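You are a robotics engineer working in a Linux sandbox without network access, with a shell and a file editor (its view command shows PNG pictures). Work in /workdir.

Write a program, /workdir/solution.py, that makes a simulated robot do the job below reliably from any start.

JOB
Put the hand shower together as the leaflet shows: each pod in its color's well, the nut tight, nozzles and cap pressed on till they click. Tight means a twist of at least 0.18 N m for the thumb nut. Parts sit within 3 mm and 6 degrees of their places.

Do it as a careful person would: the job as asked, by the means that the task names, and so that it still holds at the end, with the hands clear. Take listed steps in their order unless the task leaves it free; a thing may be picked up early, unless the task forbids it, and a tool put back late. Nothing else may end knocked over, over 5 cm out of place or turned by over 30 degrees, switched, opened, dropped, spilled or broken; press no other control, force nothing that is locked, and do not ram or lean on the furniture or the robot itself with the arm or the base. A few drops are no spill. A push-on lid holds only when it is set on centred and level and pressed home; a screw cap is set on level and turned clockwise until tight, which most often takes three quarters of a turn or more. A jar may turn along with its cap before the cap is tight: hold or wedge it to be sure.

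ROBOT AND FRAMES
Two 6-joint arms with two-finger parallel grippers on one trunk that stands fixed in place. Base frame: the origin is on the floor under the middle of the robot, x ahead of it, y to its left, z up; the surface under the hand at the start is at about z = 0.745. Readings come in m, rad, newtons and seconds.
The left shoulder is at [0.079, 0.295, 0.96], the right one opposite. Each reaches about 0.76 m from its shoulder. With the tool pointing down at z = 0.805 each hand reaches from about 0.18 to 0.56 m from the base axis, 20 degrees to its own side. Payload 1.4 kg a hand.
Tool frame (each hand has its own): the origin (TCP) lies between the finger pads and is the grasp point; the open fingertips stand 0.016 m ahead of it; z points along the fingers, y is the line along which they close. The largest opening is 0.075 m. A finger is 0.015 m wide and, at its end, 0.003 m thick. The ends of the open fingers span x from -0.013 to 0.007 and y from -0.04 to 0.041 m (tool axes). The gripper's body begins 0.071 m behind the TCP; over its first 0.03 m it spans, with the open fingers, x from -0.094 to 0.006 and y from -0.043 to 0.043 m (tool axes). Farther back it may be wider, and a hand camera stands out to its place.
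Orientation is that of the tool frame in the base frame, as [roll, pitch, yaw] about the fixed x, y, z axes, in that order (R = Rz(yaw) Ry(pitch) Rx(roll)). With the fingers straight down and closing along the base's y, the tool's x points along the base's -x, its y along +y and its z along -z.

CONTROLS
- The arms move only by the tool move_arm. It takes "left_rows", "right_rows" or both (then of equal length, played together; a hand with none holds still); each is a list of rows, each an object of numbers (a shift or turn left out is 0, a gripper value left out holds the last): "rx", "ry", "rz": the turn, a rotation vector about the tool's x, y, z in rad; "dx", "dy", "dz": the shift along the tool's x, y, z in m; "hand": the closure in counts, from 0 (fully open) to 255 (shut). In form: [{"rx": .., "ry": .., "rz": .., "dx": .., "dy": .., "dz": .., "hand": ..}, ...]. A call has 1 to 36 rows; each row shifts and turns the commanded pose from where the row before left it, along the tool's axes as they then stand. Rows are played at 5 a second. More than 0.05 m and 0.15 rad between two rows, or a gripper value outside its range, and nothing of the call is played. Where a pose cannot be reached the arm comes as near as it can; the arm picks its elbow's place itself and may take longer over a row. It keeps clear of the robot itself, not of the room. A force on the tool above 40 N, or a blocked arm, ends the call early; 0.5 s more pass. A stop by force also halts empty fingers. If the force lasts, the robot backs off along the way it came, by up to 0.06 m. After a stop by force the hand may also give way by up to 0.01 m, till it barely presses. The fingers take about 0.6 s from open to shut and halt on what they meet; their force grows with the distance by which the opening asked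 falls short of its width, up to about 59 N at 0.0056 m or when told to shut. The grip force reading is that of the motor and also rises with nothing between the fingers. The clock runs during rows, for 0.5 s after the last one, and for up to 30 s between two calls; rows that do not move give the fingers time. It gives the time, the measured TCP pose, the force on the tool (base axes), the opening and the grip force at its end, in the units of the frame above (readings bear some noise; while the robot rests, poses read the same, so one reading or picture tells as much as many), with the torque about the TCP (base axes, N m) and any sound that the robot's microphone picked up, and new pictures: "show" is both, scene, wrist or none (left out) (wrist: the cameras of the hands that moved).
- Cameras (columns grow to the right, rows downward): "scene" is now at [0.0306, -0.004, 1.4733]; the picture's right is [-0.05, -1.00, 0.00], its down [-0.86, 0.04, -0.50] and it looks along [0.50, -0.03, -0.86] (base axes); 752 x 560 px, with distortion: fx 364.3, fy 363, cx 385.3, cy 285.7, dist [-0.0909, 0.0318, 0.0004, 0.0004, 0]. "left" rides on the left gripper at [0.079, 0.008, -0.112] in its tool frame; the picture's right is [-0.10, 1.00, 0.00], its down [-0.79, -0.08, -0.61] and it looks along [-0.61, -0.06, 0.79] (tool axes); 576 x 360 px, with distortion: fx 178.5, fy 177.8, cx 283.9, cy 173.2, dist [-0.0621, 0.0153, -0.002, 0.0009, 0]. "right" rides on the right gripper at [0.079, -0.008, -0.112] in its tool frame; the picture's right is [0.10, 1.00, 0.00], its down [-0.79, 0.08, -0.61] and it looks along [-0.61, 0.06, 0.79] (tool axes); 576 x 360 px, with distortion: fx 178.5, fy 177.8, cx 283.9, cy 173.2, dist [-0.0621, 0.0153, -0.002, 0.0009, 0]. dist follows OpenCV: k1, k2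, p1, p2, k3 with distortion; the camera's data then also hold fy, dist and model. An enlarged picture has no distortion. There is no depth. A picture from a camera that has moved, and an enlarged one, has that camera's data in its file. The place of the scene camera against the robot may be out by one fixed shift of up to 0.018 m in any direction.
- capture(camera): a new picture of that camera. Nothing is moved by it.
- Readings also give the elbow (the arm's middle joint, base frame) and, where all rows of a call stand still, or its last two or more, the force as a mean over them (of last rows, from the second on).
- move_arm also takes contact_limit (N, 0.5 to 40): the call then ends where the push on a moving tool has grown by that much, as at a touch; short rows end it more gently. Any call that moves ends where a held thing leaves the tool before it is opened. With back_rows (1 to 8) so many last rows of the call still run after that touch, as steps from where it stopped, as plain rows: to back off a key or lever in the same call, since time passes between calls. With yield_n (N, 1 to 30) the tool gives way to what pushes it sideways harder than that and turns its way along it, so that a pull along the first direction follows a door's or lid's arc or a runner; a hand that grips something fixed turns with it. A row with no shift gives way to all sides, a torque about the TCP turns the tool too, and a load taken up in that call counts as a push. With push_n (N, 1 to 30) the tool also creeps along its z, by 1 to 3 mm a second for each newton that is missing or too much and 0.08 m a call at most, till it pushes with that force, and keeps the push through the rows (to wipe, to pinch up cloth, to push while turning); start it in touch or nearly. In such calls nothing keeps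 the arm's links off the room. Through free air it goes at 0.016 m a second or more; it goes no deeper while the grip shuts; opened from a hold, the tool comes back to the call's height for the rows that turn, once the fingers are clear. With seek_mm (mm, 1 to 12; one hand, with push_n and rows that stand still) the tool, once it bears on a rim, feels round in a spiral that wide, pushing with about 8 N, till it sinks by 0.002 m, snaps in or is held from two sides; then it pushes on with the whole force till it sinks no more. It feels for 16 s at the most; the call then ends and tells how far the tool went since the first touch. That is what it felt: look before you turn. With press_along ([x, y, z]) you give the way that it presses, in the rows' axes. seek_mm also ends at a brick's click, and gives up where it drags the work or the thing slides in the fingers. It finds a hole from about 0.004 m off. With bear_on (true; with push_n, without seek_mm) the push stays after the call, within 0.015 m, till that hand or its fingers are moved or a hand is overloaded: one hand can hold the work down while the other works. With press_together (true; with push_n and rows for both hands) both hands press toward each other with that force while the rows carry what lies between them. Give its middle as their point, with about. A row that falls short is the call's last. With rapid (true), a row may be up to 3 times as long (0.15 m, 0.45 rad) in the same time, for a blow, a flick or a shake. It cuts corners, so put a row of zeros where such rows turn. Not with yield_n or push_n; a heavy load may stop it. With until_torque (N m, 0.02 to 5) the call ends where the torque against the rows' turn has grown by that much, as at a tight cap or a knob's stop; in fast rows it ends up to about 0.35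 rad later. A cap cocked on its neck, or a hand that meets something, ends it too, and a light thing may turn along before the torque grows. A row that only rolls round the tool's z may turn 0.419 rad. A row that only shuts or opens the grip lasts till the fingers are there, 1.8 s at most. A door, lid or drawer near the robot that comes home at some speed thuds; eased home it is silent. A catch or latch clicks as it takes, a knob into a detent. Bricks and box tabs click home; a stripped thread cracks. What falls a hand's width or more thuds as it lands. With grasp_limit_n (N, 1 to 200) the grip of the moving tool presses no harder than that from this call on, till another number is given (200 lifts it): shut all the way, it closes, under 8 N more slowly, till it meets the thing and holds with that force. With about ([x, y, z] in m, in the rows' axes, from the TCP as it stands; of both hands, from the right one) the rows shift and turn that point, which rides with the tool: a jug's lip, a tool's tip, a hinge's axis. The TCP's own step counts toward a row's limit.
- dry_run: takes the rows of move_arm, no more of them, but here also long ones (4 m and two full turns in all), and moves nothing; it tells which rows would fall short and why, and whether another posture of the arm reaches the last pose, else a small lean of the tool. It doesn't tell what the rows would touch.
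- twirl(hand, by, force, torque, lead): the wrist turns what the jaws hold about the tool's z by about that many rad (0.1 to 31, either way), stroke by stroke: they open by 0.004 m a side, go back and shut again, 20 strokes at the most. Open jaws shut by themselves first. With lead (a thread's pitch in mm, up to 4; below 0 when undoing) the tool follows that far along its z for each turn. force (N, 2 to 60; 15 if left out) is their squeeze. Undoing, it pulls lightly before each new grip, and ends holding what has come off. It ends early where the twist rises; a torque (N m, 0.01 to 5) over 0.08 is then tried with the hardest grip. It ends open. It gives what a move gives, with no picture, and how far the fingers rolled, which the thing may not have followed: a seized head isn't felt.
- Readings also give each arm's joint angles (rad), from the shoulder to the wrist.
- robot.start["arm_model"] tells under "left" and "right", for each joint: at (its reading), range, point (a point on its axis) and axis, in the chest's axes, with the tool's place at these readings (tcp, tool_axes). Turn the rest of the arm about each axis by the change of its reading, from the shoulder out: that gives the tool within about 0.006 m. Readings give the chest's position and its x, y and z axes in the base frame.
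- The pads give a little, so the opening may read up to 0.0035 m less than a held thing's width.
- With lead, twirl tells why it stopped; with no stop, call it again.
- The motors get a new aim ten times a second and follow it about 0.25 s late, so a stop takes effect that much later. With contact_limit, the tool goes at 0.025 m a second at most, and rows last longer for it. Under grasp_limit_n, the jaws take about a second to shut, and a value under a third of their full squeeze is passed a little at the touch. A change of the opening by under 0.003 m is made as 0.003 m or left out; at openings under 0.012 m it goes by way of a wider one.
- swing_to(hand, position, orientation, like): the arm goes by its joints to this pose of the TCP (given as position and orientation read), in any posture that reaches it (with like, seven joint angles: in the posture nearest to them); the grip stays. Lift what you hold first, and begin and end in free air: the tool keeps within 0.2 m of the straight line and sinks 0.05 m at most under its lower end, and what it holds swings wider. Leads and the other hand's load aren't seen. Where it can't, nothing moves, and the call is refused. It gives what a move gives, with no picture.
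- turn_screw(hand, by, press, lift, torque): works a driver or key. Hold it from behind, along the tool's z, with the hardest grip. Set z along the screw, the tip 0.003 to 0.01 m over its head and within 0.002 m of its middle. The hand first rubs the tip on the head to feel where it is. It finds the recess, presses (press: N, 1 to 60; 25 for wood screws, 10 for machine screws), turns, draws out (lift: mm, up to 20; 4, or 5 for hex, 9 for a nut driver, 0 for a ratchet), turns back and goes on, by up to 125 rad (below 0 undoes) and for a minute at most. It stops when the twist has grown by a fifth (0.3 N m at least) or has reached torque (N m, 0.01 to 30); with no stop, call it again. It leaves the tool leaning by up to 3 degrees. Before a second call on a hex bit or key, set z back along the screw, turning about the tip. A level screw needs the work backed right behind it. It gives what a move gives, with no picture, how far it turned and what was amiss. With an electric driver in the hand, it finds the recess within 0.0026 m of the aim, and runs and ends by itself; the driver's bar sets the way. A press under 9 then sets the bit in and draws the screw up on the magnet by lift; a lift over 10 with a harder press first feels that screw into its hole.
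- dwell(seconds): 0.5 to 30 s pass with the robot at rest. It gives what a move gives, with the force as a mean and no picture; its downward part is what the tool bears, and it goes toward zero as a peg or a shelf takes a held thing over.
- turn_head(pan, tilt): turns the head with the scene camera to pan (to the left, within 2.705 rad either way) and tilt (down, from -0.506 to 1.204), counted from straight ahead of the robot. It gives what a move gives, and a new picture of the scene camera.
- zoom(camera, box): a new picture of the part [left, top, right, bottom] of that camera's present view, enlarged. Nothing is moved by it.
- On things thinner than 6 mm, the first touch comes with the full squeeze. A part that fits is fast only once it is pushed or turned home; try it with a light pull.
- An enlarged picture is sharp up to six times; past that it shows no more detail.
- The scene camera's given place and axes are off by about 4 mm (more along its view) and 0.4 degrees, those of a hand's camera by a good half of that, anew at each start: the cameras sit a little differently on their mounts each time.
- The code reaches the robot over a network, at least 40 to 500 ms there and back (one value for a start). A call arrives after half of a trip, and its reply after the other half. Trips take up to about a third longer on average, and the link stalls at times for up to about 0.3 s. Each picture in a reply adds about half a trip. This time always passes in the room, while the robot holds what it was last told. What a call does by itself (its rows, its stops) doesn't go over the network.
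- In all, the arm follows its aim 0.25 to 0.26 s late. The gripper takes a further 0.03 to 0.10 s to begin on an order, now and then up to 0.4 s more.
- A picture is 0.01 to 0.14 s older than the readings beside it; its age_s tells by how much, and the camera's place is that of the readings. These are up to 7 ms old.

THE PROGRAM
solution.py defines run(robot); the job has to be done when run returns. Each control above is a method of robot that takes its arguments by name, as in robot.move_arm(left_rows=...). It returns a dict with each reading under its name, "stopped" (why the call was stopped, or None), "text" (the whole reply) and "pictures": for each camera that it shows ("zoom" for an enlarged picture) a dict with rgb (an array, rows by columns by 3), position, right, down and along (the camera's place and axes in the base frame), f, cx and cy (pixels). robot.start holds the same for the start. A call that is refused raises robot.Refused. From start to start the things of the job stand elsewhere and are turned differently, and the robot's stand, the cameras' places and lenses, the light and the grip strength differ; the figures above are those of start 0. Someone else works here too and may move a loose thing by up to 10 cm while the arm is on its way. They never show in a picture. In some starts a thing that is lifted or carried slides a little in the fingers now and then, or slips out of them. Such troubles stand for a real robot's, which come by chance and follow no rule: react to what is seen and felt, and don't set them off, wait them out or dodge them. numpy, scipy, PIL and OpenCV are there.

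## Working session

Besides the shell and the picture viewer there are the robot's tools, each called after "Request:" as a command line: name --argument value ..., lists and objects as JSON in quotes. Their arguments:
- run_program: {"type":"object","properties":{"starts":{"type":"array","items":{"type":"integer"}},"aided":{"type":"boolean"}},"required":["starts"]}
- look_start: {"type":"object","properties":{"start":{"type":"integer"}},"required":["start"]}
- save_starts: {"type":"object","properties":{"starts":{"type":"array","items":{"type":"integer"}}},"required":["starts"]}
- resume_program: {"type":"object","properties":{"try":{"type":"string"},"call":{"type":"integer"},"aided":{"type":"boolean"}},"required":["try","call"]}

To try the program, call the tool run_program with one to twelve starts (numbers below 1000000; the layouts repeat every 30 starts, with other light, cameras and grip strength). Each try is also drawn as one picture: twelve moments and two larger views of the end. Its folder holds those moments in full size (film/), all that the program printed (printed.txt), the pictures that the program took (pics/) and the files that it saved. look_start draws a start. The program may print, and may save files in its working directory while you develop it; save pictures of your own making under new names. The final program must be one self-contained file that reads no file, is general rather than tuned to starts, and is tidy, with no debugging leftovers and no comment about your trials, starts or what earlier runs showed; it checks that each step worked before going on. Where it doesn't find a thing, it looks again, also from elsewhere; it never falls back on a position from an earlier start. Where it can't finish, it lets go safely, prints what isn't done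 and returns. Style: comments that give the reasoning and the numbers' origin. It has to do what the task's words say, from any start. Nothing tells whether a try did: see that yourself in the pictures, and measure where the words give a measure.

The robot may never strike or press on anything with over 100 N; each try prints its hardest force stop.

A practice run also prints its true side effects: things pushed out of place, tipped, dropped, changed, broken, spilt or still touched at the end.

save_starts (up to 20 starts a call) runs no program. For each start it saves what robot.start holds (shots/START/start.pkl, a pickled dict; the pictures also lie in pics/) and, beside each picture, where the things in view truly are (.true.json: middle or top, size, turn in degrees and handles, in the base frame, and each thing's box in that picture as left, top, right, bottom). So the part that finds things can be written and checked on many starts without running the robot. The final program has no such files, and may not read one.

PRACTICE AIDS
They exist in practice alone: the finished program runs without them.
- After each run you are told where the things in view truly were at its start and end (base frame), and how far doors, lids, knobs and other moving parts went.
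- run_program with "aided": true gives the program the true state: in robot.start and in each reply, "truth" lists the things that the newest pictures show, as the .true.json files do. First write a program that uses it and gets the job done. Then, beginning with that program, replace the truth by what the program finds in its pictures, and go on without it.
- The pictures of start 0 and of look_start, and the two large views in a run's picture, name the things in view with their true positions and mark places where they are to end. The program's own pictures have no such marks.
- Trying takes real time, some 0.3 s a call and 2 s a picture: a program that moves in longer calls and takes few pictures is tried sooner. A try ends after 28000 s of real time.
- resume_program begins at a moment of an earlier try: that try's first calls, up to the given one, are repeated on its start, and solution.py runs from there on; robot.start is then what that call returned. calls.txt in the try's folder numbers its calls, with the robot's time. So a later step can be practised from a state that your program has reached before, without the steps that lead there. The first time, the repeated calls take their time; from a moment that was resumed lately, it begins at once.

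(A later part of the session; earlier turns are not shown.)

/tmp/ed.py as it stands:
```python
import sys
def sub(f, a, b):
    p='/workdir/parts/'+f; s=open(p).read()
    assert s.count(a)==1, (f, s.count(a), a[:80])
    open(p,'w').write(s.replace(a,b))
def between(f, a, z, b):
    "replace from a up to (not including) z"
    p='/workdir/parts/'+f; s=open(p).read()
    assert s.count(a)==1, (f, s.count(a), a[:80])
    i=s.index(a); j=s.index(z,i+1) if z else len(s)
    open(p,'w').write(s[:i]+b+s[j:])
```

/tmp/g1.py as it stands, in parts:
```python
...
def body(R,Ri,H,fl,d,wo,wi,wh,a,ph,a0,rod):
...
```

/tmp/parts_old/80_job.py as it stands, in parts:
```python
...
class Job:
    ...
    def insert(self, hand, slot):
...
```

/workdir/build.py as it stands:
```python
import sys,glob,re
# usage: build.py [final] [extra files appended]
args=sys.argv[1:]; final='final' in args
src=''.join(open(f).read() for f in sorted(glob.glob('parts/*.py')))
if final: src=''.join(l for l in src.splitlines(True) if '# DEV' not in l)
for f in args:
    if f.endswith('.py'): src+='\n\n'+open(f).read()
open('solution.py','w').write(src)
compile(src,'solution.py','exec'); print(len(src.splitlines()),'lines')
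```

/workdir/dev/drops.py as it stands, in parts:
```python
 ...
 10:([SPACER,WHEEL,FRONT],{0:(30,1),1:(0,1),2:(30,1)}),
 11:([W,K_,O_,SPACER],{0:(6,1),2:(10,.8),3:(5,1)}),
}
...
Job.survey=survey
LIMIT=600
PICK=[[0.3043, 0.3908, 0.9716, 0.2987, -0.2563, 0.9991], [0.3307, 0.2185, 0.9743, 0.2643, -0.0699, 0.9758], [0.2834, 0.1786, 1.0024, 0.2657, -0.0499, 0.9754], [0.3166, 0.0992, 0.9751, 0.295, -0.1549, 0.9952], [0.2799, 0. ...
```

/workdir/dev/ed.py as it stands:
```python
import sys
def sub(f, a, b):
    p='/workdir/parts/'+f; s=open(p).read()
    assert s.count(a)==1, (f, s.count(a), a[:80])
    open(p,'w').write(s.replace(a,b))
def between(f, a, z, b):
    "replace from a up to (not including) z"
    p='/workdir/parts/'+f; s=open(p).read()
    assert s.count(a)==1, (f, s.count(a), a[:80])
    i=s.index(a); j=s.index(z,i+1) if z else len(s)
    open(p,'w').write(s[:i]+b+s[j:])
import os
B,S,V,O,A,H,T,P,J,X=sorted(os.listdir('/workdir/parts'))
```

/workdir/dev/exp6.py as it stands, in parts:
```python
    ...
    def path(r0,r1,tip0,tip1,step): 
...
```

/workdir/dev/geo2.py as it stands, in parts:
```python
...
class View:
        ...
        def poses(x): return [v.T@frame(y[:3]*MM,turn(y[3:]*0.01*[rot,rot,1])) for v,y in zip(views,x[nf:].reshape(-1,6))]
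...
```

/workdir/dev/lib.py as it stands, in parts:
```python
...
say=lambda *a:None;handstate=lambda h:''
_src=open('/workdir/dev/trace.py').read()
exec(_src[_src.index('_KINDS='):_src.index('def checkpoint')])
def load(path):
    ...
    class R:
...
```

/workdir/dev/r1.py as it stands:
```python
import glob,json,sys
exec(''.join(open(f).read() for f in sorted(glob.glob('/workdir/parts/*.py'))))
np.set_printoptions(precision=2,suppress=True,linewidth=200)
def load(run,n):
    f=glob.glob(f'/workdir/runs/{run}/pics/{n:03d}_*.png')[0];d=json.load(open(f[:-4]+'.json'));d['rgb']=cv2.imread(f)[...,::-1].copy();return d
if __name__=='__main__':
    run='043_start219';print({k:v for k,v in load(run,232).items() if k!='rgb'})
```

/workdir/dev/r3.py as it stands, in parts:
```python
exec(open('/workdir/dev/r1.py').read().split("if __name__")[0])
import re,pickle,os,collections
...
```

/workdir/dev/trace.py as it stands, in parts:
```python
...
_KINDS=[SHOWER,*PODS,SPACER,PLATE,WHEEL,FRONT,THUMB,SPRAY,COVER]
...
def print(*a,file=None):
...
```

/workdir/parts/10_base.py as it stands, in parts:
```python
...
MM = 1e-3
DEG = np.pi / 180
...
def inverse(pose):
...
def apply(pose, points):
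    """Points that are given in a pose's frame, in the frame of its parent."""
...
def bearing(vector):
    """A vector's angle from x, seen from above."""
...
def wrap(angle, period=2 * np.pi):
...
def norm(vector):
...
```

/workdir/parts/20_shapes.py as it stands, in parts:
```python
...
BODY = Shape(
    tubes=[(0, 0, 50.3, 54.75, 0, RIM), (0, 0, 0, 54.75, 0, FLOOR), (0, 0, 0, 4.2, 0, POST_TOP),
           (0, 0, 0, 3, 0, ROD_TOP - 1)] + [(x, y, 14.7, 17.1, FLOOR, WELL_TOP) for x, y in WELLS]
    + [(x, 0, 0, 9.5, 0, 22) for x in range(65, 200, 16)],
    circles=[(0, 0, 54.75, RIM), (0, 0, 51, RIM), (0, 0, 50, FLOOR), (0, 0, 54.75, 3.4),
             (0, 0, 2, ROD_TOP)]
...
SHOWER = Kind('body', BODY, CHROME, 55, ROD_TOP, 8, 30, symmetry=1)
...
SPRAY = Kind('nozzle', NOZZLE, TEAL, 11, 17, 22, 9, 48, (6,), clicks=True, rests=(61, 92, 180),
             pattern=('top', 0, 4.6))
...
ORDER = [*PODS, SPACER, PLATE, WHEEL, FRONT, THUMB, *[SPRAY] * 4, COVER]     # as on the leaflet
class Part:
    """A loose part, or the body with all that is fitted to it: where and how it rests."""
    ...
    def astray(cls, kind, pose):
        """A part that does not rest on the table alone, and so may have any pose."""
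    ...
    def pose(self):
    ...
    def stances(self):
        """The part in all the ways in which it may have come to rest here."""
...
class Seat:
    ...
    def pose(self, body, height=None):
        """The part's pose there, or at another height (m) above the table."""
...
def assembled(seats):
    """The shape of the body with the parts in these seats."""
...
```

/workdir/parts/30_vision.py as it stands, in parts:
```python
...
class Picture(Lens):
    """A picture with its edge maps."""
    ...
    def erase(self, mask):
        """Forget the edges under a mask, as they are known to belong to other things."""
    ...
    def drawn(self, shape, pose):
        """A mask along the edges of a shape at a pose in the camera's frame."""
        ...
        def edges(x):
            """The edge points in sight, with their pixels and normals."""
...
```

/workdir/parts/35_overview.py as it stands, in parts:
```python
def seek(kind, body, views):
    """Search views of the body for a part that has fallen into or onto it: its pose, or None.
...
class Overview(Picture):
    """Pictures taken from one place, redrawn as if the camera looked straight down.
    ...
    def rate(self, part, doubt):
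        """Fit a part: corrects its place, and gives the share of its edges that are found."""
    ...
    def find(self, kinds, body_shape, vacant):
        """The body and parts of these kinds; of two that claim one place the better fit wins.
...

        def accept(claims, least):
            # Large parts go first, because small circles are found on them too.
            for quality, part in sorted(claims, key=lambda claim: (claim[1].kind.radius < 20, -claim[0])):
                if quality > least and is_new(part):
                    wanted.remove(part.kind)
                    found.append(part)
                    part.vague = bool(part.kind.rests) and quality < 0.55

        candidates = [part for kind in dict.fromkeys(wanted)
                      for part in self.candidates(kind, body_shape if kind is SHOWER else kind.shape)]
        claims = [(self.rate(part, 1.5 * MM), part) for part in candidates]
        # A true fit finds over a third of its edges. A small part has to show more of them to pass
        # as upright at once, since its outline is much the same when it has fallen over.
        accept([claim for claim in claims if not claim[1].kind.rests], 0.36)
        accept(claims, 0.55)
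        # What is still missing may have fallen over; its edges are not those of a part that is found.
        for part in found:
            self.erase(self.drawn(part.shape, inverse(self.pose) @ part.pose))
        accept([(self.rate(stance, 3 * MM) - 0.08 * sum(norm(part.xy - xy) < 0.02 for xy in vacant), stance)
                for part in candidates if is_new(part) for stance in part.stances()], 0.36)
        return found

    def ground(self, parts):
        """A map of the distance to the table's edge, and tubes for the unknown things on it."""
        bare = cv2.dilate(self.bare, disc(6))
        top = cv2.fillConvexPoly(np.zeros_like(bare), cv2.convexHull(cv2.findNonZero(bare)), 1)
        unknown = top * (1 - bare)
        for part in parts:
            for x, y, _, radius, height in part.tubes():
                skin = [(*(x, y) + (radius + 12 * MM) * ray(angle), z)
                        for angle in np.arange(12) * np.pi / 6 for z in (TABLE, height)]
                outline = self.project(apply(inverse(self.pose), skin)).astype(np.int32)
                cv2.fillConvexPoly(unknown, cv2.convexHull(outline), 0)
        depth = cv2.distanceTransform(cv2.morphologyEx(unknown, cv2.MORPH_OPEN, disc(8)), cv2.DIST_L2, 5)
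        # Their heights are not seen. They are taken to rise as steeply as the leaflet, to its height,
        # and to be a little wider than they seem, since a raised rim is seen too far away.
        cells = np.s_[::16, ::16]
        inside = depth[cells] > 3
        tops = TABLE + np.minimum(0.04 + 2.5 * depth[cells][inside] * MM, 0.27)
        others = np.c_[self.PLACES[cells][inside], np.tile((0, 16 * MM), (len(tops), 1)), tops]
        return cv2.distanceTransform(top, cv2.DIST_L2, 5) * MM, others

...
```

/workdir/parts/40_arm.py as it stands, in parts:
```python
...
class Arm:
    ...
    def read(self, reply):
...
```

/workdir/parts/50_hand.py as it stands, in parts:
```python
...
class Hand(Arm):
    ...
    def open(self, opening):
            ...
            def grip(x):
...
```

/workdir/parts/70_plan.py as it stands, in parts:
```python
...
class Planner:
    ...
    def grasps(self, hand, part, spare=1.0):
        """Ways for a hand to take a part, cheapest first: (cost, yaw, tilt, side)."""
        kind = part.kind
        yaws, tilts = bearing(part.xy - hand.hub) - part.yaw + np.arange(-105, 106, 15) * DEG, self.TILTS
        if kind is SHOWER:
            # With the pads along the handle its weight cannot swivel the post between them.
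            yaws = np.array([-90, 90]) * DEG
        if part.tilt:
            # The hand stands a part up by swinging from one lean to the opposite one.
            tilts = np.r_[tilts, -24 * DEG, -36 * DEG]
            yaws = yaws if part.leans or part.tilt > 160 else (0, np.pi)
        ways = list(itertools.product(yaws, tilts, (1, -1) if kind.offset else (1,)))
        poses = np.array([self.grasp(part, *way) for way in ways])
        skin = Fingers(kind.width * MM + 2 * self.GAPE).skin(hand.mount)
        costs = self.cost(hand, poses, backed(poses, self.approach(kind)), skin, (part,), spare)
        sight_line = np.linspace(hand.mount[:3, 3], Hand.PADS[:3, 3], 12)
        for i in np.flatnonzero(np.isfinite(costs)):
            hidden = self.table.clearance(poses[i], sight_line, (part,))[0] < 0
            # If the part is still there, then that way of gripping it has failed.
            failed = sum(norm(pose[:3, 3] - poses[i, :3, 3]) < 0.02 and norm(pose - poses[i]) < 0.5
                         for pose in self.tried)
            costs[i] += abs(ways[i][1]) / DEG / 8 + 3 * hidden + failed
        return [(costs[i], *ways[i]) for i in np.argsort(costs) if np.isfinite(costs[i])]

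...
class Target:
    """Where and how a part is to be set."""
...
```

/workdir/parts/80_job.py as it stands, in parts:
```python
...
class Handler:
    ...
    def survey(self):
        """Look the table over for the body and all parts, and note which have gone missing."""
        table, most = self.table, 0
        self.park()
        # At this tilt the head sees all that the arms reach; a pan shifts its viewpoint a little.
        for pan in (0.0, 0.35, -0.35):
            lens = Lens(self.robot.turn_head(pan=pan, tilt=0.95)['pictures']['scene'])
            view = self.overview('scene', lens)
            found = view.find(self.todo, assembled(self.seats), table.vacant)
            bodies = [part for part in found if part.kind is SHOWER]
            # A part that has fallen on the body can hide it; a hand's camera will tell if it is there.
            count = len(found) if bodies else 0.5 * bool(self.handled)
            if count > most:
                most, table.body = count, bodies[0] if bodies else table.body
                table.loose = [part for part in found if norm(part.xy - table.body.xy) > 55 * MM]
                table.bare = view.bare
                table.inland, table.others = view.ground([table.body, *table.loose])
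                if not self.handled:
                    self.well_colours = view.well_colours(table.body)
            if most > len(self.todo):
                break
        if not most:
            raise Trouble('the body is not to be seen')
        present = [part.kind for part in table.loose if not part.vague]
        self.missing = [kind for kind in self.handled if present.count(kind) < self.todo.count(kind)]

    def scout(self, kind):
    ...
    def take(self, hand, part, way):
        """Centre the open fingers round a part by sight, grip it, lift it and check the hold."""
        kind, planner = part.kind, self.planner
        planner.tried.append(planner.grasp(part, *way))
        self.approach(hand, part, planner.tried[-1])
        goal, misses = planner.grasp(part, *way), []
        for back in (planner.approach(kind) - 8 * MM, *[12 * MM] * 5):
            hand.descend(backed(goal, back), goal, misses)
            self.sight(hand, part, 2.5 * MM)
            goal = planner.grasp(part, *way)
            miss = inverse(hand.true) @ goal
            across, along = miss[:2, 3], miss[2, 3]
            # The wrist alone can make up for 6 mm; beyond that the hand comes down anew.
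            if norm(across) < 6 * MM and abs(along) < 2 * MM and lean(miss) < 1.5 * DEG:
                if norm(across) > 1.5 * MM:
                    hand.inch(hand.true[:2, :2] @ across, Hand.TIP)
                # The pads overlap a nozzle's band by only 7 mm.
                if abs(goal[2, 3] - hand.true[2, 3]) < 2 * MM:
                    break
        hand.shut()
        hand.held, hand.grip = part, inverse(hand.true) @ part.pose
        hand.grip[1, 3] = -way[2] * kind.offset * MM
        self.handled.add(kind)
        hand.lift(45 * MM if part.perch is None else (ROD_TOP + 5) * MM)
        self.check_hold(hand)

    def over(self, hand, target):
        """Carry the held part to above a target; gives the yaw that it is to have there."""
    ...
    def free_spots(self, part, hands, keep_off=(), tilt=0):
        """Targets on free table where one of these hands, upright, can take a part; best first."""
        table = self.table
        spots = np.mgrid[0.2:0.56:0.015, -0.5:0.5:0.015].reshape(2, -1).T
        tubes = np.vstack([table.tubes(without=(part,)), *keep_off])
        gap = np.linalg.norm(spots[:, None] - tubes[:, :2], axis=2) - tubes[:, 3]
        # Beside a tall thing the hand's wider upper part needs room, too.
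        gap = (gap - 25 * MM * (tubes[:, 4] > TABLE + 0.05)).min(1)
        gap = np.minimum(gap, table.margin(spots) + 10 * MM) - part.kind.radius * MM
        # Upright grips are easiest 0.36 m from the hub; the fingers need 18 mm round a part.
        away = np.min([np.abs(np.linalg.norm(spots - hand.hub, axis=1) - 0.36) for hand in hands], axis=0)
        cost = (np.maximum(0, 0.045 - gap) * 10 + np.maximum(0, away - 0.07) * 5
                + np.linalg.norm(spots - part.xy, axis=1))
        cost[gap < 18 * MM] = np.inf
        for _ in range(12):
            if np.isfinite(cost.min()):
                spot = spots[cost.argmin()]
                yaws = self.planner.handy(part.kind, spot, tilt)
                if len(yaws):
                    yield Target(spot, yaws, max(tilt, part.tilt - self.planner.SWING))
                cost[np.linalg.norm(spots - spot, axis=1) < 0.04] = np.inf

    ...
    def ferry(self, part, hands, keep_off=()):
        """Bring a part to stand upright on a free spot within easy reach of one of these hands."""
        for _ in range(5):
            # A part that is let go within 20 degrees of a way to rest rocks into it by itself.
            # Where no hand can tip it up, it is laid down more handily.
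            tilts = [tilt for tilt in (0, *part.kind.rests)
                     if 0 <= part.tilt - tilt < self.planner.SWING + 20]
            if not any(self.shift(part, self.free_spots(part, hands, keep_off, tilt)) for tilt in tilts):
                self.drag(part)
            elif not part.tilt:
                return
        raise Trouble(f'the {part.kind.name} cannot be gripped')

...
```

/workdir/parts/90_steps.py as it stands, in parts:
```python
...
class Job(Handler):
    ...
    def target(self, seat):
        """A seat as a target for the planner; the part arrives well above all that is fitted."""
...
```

View /workdir/v/a.png

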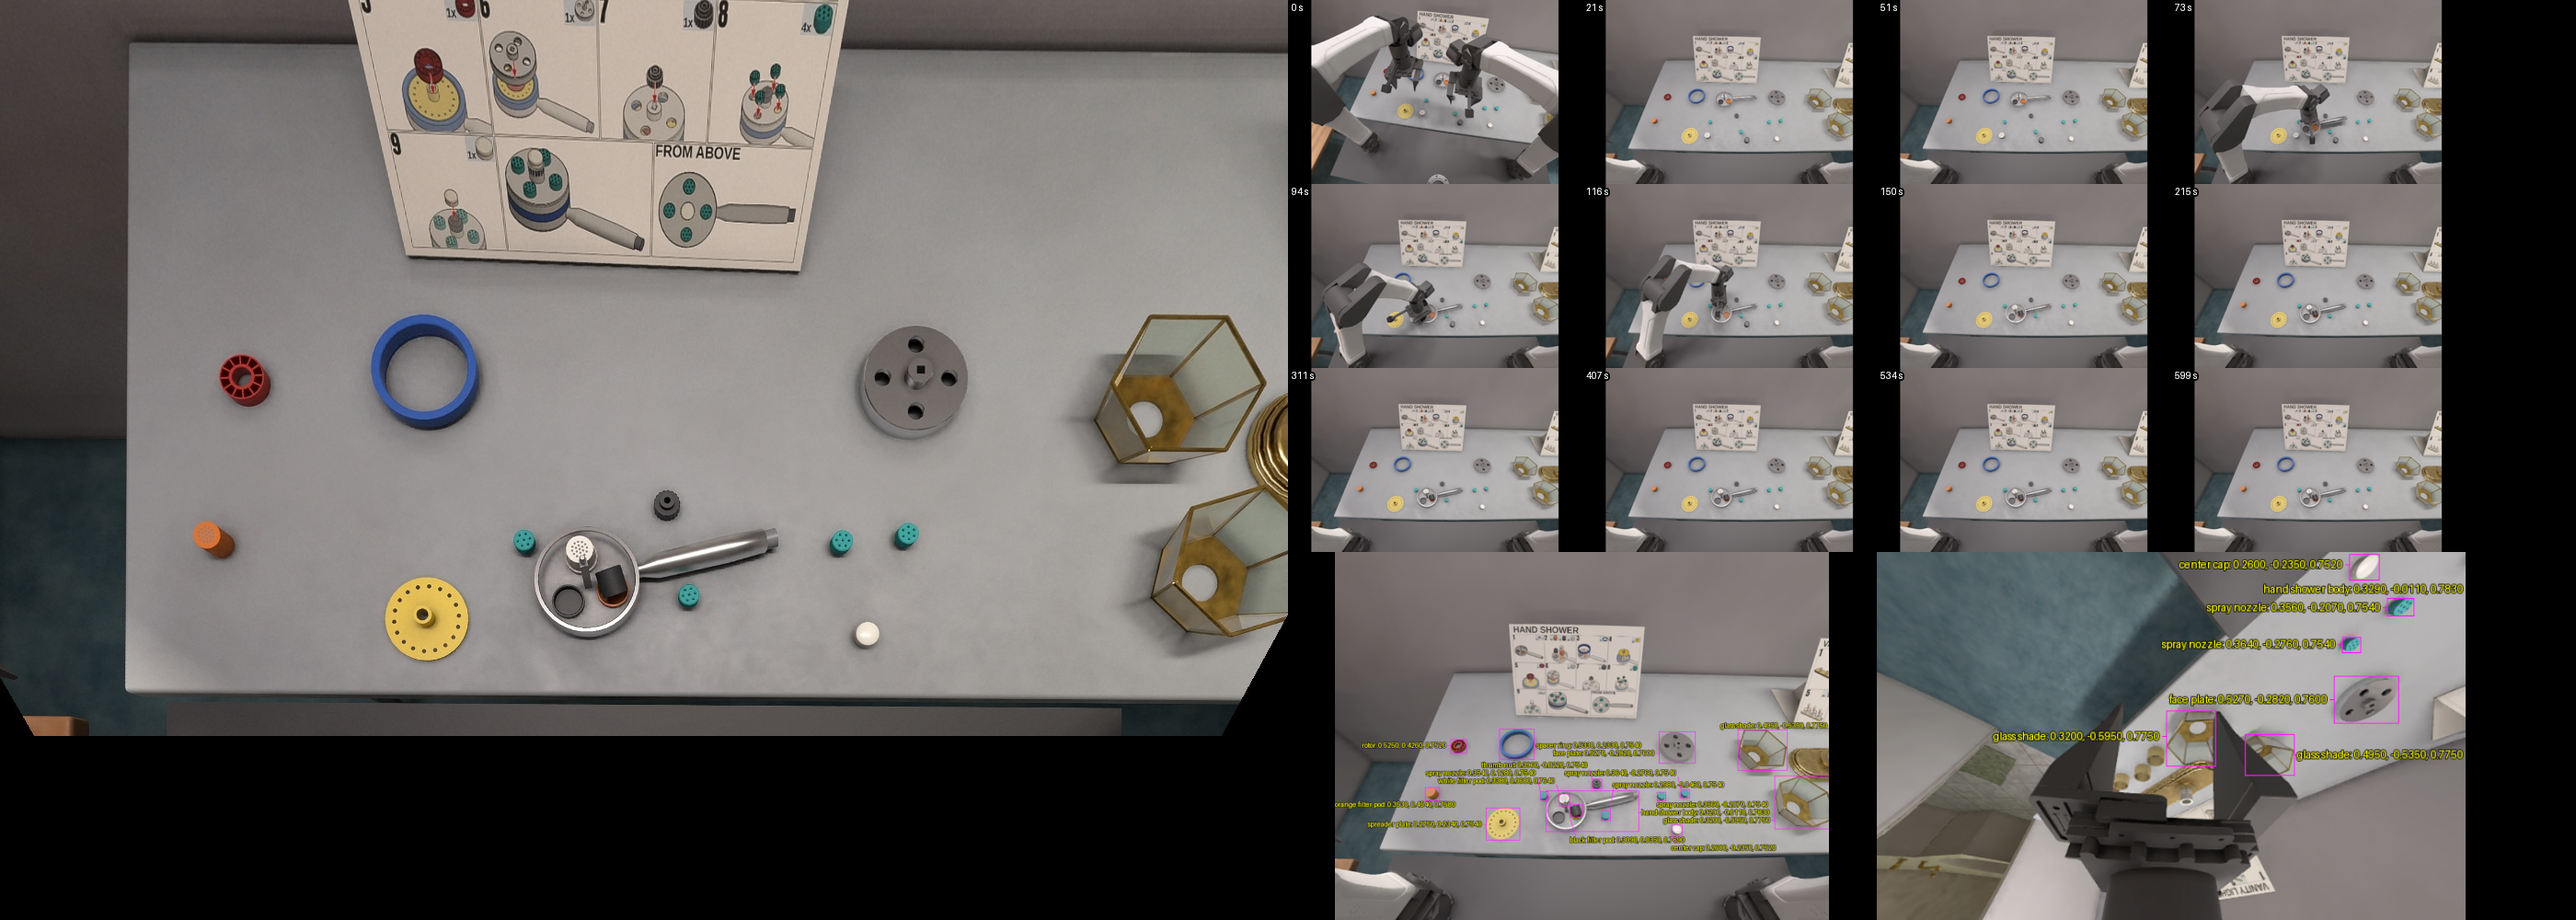

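```bash
cd /workdir && cp -r parts old/parts_c16b && cat > /tmp/e.py <<'E'
import sys; sys.path.insert(0,'/workdir/dev')
from ed import *
between(O,'''        def accept(claims, least):''','''    def ground(''','''        def accept(claims, least):
            for quality, part in sorted(claims, key=lambda claim: -claim[0]):
                if quality > least and is_new(part):
                    wanted.remove(part.kind)
                    found.append(part)
                    part.vague = bool(part.kind.rests) and quality < 0.55
                    # Its edges must not count for another part as well.
                    self.erase(self.drawn(part.shape, inverse(self.pose) @ part.pose))

        candidates = [part for kind in dict.fromkeys(wanted)
                      for part in self.candidates(kind, body_shape if kind is SHOWER else kind.shape)]
        # Large parts go first, because small circles are found on them too. A true fit finds over a
        # third of its edges. A small part has to show more of them to pass as upright at once, since
        # its outline is much the same when it has fallen over.
        accept([(self.rate(part, 1.5 * MM), part) for part in candidates if not part.kind.rests], 0.36)
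        accept([(self.rate(part, 1.5 * MM), part) for part in candidates if part.kind.rests], 0.55)
        # What is still missing may have fallen over.
        accept([(self.rate(stance, 3 * MM) - 0.08 * sum(norm(part.xy - xy) < 0.02 for xy in vacant), stance)
                for part in candidates if is_new(part) for stance in part.stances()], 0.36)
        return found

''')
sub(J,'''        present = [part.kind for part in table.loose if not part.vague]
''','''        present = [part.kind for part in table.loose
                   if not part.vague and all(norm(part.xy - xy) > 0.02 for xy in table.vacant)]
''')
sub(P,'''            yaws = yaws if part.leans or part.tilt > 160 else (0, np.pi)
''','''            # In the body there may be no room for a square grip.
            yaws = (0, np.pi) if part.tilt % 180 and part.perch is None else yaws
''')
sub(P,'''            costs[i] += abs(ways[i][1]) / DEG / 8 + 3 * hidden + failed
''','''            # Pads that meet a part askew have to turn it first, to hold it by its side or its ends.
            askew = np.arcsin(min(1, abs(poses[i, :3, 1] @ part.pose[:3, 2])))
            costs[i] += abs(ways[i][1]) / DEG / 8 + 3 * hidden + failed + 5 * np.sin(2 * askew)
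''')
sub(J,'''                     if 0 <= part.tilt - tilt < self.planner.SWING + 20]
''','''                     if 0 <= part.tilt - tilt < self.planner.SWING + 20 or part.perch is not None]
''')
sub(J,'''                    yield Target(spot, yaws, max(tilt, part.tilt - self.planner.SWING))
''','''                    least = part.tilt - self.planner.SWING if part.perch is None else 0
                    yield Target(spot, yaws, max(tilt, least))
''')
E
python3 /tmp/e.py && sed -n '/def accept/,/def ground/p' parts/35_overview.py | tail -5; cat > dev/r5.py <<'E'
exec(open('/workdir/dev/lib.py').read())
import time
def views(f,job):
    d=pickle.load(open(f,'rb'));V=[]
    for p,b in d['views']:
        P=Picture.__new__(Picture);vars(P).update(p);V.append((P,b))
    return _KINDS[d['kind']],V
for s,n in [a.split(':') for a in sys.argv[1:]]:
    job=load(f'/workdir/runs/045_start{s}/ck_{n}.pkl');kind,V=views(f'/workdir/runs/045_start{s}/seek_{n}.pkl',job)
    t=time.time();p=Part.astray(kind,seek(kind,job.table.body,V));t1=time.time()
    job.table.others=job.table.others[np.linalg.norm(job.table.others[:,:2]-p.xy,axis=1)>(p.kind.radius+45)*MM]
    job.table.loose.append(p)
    print(s,n,kind.name,round(p.tilt),'yaw-radial',round(wrap(p.yaw-bearing(p.xy-job.table.body.xy))/DEG),'r',round(norm(p.xy-job.table.body.xy)/MM),'%.0fs'%(t1-t))
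    for h in job.hands: print('  ',h.side,[(float(round(c,1)),round(wrap(y)/DEG),round(t/DEG)) for c,y,t,s in job.planner.grasps(h,p,.3)][:8])
    job.take=lambda hand,part,way:print('   take',hand.side,np.array(way[:2])/DEG);job.put=lambda hand,target:(print('   put',target.xy,target.tilt),setattr(p,'tilt',0))
    try: job.ferry(p,job.hands)
    except Trouble as e: print('   ',e)
    print('   %.0fs'%(time.time()-t1),flush=True)
E
(./py dev/r5.py 9:115 2:99 2:250 > /tmp/a.txt 2>&1 &  ./py dev/r5.py 26:97 26:136 13:140 9:153 > /tmp/b.txt 2>&1; wait); cat /tmp/a.txt /tmp/b.txt
```

```text
        accept([(self.rate(stance, 3 * MM) - 0.08 * sum(norm(part.xy - xy) < 0.02 for xy in vacant), stance)
                for part in candidates if is_new(part) for stance in part.stances()], 0.36)
        return found

    def ground(self, parts):
9 115 white pod 84 yaw-radial -70 r 33 18s
   left [(4.5, -100, 0), (5.5, -100, 8), (6.2, -115, 0), (6.5, 65, 0), (6.6, -100, 16), (7.4, -115, 8), (7.6, 65, 8), (8.6, -115, 16)]
   right [(4.7, 77, 0), (5.6, 77, 8), (6.5, 62, 0), (6.7, 77, 16), (7.8, 77, 24), (8.5, 62, 16), (8.9, 77, 32), (10.5, 62, 8)]
   take right [76.843  0.   ]
   put [ 0.455 -0.125] 90
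   13s
2 99 black pod 148 yaw-radial -115 r 30 18s
   left [(3.8, 167, 0), (4.9, 167, 8), (4.9, 152, 0), (5.6, -58, 0), (5.6, 137, 0), (5.8, -43, 0), (5.9, -73, 0), (6.0, 152, 8)]
   right [(5.5, -41, 0), (5.5, -56, 0), (5.9, -71, 0), (6.5, -41, 8), (6.6, -56, 8), (6.7, 94, 0), (6.7, 64, 0), (6.9, -71, 8)]
   take left [-57.941 -24.   ]
   put [0.425 0.085] 90
   15s
2 250 orange pod 62 yaw-radial 106 r 26 18s
   left [(5.1, -162, 0), (5.4, -87, 0), (5.8, -117, 0), (6.2, -72, 0), (6.2, -147, 0), (6.4, -132, 0), (6.5, -87, 8), (6.7, 48, 0)]
   right [(5.8, 74, 0), (5.8, 59, 0), (6.1, 89, 0), (6.3, 44, 0), (6.4, 74, 8), (6.8, 104, 0), (6.9, 59, 8), (6.9, 89, 8)]
   take left [-161.825    0.   ]
   put [0.425 0.1  ] 90
   19s
26 97 white pod 56 yaw-radial -73 r 27 18s
   left [(6.9, 43, 0), (7.1, 88, 0), (7.2, 73, 0), (7.3, 103, 0), (7.3, 58, 0)]
   right [(7.1, 99, 0), (7.1, 84, 0), (7.1, 39, 0), (7.2, -141, 0), (7.4, 114, 0), (7.6, 54, 0), (7.8, -126, 0), (8.4, 114, 8)]
   take right [219.047 -24.   ]
   put [ 0.44 -0.11] 90
   12s
26 136 white pod 57 yaw-radial -76 r 28 19s
   left [(6.0, 72, 0), (6.0, 87, 0), (6.5, 42, 0), (6.7, 57, 0), (6.8, 102, 0), (7.5, 117, 0), (7.5, 42, 8), (7.5, 102, 8)]
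   right [(5.8, 84, 0), (6.2, 69, 0), (6.5, 99, 0), (6.9, 39, 0), (7.0, 114, 0), (7.0, 84, 8), (7.1, 54, 0), (7.3, -126, 0)]
   take right [218.807  40.   ]
   put [ 0.425 -0.095] 0
   2s
13 140 white pod 156 yaw-radial -132 r 36 20s
   left [(6.8, -123, 8), (6.9, 132, 16), (8.0, -123, 16), (8.2, 57, 16), (9.0, 57, -24), (9.1, 132, 8), (9.5, 147, 40), (9.9, -123, 32)]
   right [(5.3, -48, 0), (6.3, -48, 8), (6.5, -123, 8), (7.3, -48, 16), (7.6, -123, 16), (8.4, -48, -24), (8.4, -48, 24), (9.5, -123, 32)]
   take left [-227.753   32.   ]
   put [ 0.47 -0.14] 90
   13s
9 153 white pod 107 yaw-radial 115 r 36 19s
   left [(5.1, 169, 8), (5.7, 154, 0), (6.1, 169, 16), (6.6, -116, 0), (6.9, 64, 0), (7.3, 154, 8), (7.6, -131, 0), (7.8, -116, 8)]
   right [(5.2, -90, 0), (5.6, 165, 8), (5.8, -105, 0), (6.3, -90, 8), (6.5, 150, 0), (6.6, -30, 0), (6.7, -120, 0), (6.7, -105, 8)]
   take right [-194.849    8.   ]
   put [ 0.455 -0.125] 90
   17s
```

```bash
cd /workdir && cat > /tmp/e.py <<'E'
import sys; sys.path.insert(0,'/workdir/dev')
from ed import *
sub(J,'''        hand.grip[1, 3] = -way[2] * kind.offset * MM
''','''        # The pads have centred it.
        hand.grip[1, 3] -= apply(hand.grip, kind.waist)[1] + way[2] * kind.offset * MM
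''')
E
python3 /tmp/e.py; cat > dev/r6.py <<'E'
exec(open('/workdir/dev/r1.py').read().split("if __name__")[0])
import os,re
say=lambda *a:None
def surveys(run):
    fs=sorted(glob.glob(f'/workdir/runs/{run}/pics/*.png'),key=lambda f:int(os.path.basename(f).split('_')[0]))
    ids=[(int(os.path.basename(f).split('_')[0]),os.path.basename(f).split('_')[1][:-4]) for f in fs]
    out=[]
    for i,(n,k) in enumerate(ids):
        if k=='scene' and n>0:
            t=[];m=n+1
            for a,b in ids[i+1:]:
                if b!='zoom' or a!=m: break
                t.append(a);m+=1
            out.append(t)
    return out
if __name__=='__main__':
  for run in sys.argv[1:]:
    v=Overview([load(run,n) for n in surveys(run)[0]])
    Q=[];rate=v.rate
    def r(p,d): q=rate(p,d);p.q=q;return q
    v.rate=r
    F=v.find(ORDER,BODY,[])
    print(run,len(F),'vague',[(p.kind.name,p.tilt,round(p.q,2)) for p in F if p.vague or p.tilt],'min small %.2f'%min(p.q for p in F if p.kind.rests),'min large %.2f'%min(p.q for p in F if not p.kind.rests),flush=True)
E
R=$(ls -d runs/04[123]_* | xargs -n1 basename); echo $R | wc -w; A=$(echo $R | tr ' ' '\n' | awk 'NR%2==0'); B=$(echo $R | tr ' ' '\n' | awk 'NR%2==1'); (./py dev/r6.py $A > /tmp/a.txt 2>&1 &  ./py dev/r6.py $B > /tmp/b.txt 2>&1; wait); cat /tmp/a.txt /tmp/b.txt; ls runs/045_start5/ck*
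```

```text
25
041_start195 14 vague [] min small 0.63 min large 0.58
041_start198 14 vague [] min small 0.66 min large 0.53
041_start201 14 vague [] min small 0.64 min large 0.62
041_start205 14 vague [] min small 0.66 min large 0.62
041_start207 14 vague [] min small 0.64 min large 0.59
041_start210 14 vague [] min small 0.61 min large 0.56
043_start212 14 vague [] min small 0.64 min large 0.59
043_start214 14 vague [] min small 0.68 min large 0.49
043_start216 14 vague [] min small 0.65 min large 0.54
043_start218 14 vague [] min small 0.62 min large 0.54
043_start220 14 vague [] min small 0.60 min large 0.53
043_start222 14 vague [] min small 0.60 min large 0.62
041_start193 14 vague [] min small 0.59 min large 0.56
041_start196 14 vague [] min small 0.63 min large 0.57
041_start199 14 vague [] min small 0.62 min large 0.60
041_start204 14 vague [] min small 0.63 min large 0.54
041_start206 14 vague [] min small 0.64 min large 0.55
041_start209 14 vague [] min small 0.64 min large 0.58
042_start211 14 vague [] min small 0.62 min large 0.62
043_start213 14 vague [] min small 0.58 min large 0.60
043_start215 14 vague [] min small 0.64 min large 0.49
043_start217 14 vague [] min small 0.58 min large 0.56
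043_start219 14 vague [] min small 0.67 min large 0.61
043_start221 14 vague [] min small 0.59 min large 0.60
043_start224 14 vague [] min small 0.61 min large 0.58
runs/045_start5/ck_140.pkl
runs/045_start5/ck_23.pkl
runs/045_start5/ck_235.pkl
runs/045_start5/ck_44.pkl
runs/045_start5/ck_71.pkl
runs/045_start5/ck_9.pkl
```

```bash
cd /workdir && grep -E " find " runs/045_start5/log.txt | tail -3 | cut -c1-420; cat > dev/r7.py <<'E'
exec(open('/workdir/dev/lib.py').read());loadck=load
exec(open('/workdir/dev/r6.py').read().split("if __name__=='__main__':\n  for run")[0].replace("exec(open('/workdir/dev/r1.py').read().split(\"if __name__\")[0])",""))
def load(run,n):
    f=glob.glob(f'/workdir/runs/{run}/pics/{n:03d}_*.png')[0];d=json.load(open(f[:-4]+'.json'));d['rgb']=cv2.imread(f)[...,::-1].copy();return d
for run,ck in (('045_start5',235),('045_start6',None)):
  if ck is None: ck=max(int(f.split('_')[-1][:-4]) for f in glob.glob(f'/workdir/runs/{run}/ck_*.pkl'))
  job=loadck(f'/workdir/runs/{run}/ck_{ck}.pkl');print(run,ck,[s.kind.name for s in job.seats])
  for t in surveys(run)[-3:]:
    v=Overview([load(run,n) for n in t]);rate=v.rate
    def r(p,d): q=rate(p,d);p.q=q;return q
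    v.rate=r
    F=v.find(job.todo,assembled(job.seats),[])
    print(len(F),[(p.kind.name,(p.xy*1e3).round().tolist(),p.tilt,round(float(p.q),2)) for p in F if p.kind in (SPRAY,SHOWER)],flush=True)
E
./py dev/r7.py
```

```text
260   565   find  10 spreader plate@[388.8 269.5] rotor@[582.5 262.4] body@[371.4  23.3] black pod@[ 264.0 -133.2] orange pod@[276.2 377.1] cap@[ 303.4 -261.6] thumb nut@[ 382.5 -231.6] nozzle@[ 330.4 -201.2] nozzle@[ 245.0 -441.5] white pod@[363.2 395.5]
270   578   find  10 spreader plate@[389.5 269.8] rotor@[583.3 262.6] body@[371.9  23.4] orange pod@[276.8 377.4] black pod@[ 264.6 -133.1] thumb nut@[ 383.0 -231.7] cap@[ 303.9 -261.6] nozzle@[ 245.4 -441.4] nozzle@[ 331.0 -201.2] white pod@[363.9 395.8]
280   592   find  11 spreader plate@[388.0 269.5] rotor@[581.4 262.3] body@[370.7  23.5] black pod@[ 263.5 -132.9] orange pod@[275.4 377.0] cap@[ 302.8 -261.4] nozzle@[ 329.7 -201.0] thumb nut@[ 381.8 -231.5] nozzle@[ 244.3 -441.4] white pod@[362.4 395.4] nozzle@[432.4  31.7]
045_start5 235 ['spacer ring', 'face plate', 'nozzle']
10 [('body', [371.0, 23.0], 0, 0.68), ('nozzle', [330.0, -201.0], 0, 0.66), ('nozzle', [245.0, -442.0], 0, 0.66)]
10 [('body', [372.0, 23.0], 0, 0.7), ('nozzle', [245.0, -441.0], 0, 0.67), ('nozzle', [331.0, -201.0], 0, 0.66)]
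10 [('body', [371.0, 24.0], 0, 0.68), ('nozzle', [330.0, -201.0], 0, 0.68), ('nozzle', [244.0, -441.0], 0, 0.66)]
045_start6 288 ['spacer ring', 'face plate', 'nozzle']
11 [('body', [364.0, -20.0], 0, 0.58), ('nozzle', [517.0, -264.0], 0, 0.67), ('nozzle', [568.0, -256.0], 0, 0.66), ('nozzle', [678.0, -15.0], 0, 0.59)]
11 [('body', [365.0, -19.0], 0, 0.64), ('nozzle', [570.0, -256.0], 0, 0.68), ('nozzle', [680.0, -15.0], 0, 0.67), ('nozzle', [519.0, -264.0], 0, 0.65)]
11 [('body', [362.0, -20.0], 0, 0.58), ('nozzle', [515.0, -264.0], 0, 0.68), ('nozzle', [566.0, -256.0], 0, 0.66), ('nozzle', [675.0, -16.0], 0, 0.63)]
```

```bash
cd /workdir && sed -i 's/LIMIT=600/LIMIT=540/; s/ 11:(\[W,K_,O_,SPACER\],{0:(6,1),2:(10,.8),3:(5,1)}),/ 11:([W,K_,O_],{0:(0,-.22),1:(0,-.25),2:(1,-.2)}),/' dev/drops.py && grep -n " 11:" dev/drops.py; python3 build.py final && awk 'length>108' solution.py; (timeout 200 ./py dev/mock.py 7 | tail -3); python3 build.py dev/trace.py dev/drops.py
```

```text
26: 11:([W,K_,O_],{0:(0,-.22),1:(0,-.25),2:(1,-.2)}),
2297 lines
7 robot 872s cpu 32s body [340. -15.]  rot:l0 bod:r8 whi:l16 bla:l0 ora:l0 spa:l0 spr:l0 rot:l0 fac:r0 thu:r0 [The thumb nut is tight: 0.33 N m.] noz:l0 [The nozzle is seen to be home.] noz:l0 [The nozzle is seen to be home.] noz:r16 noz:r0 [The nozzle is seen to be home.] noz:r32 noz:r0 [The nozzle is seen to be home.] cap:r0 [The cap is seen to be home.] [The hand shower is assembled.]
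2513 lines
```

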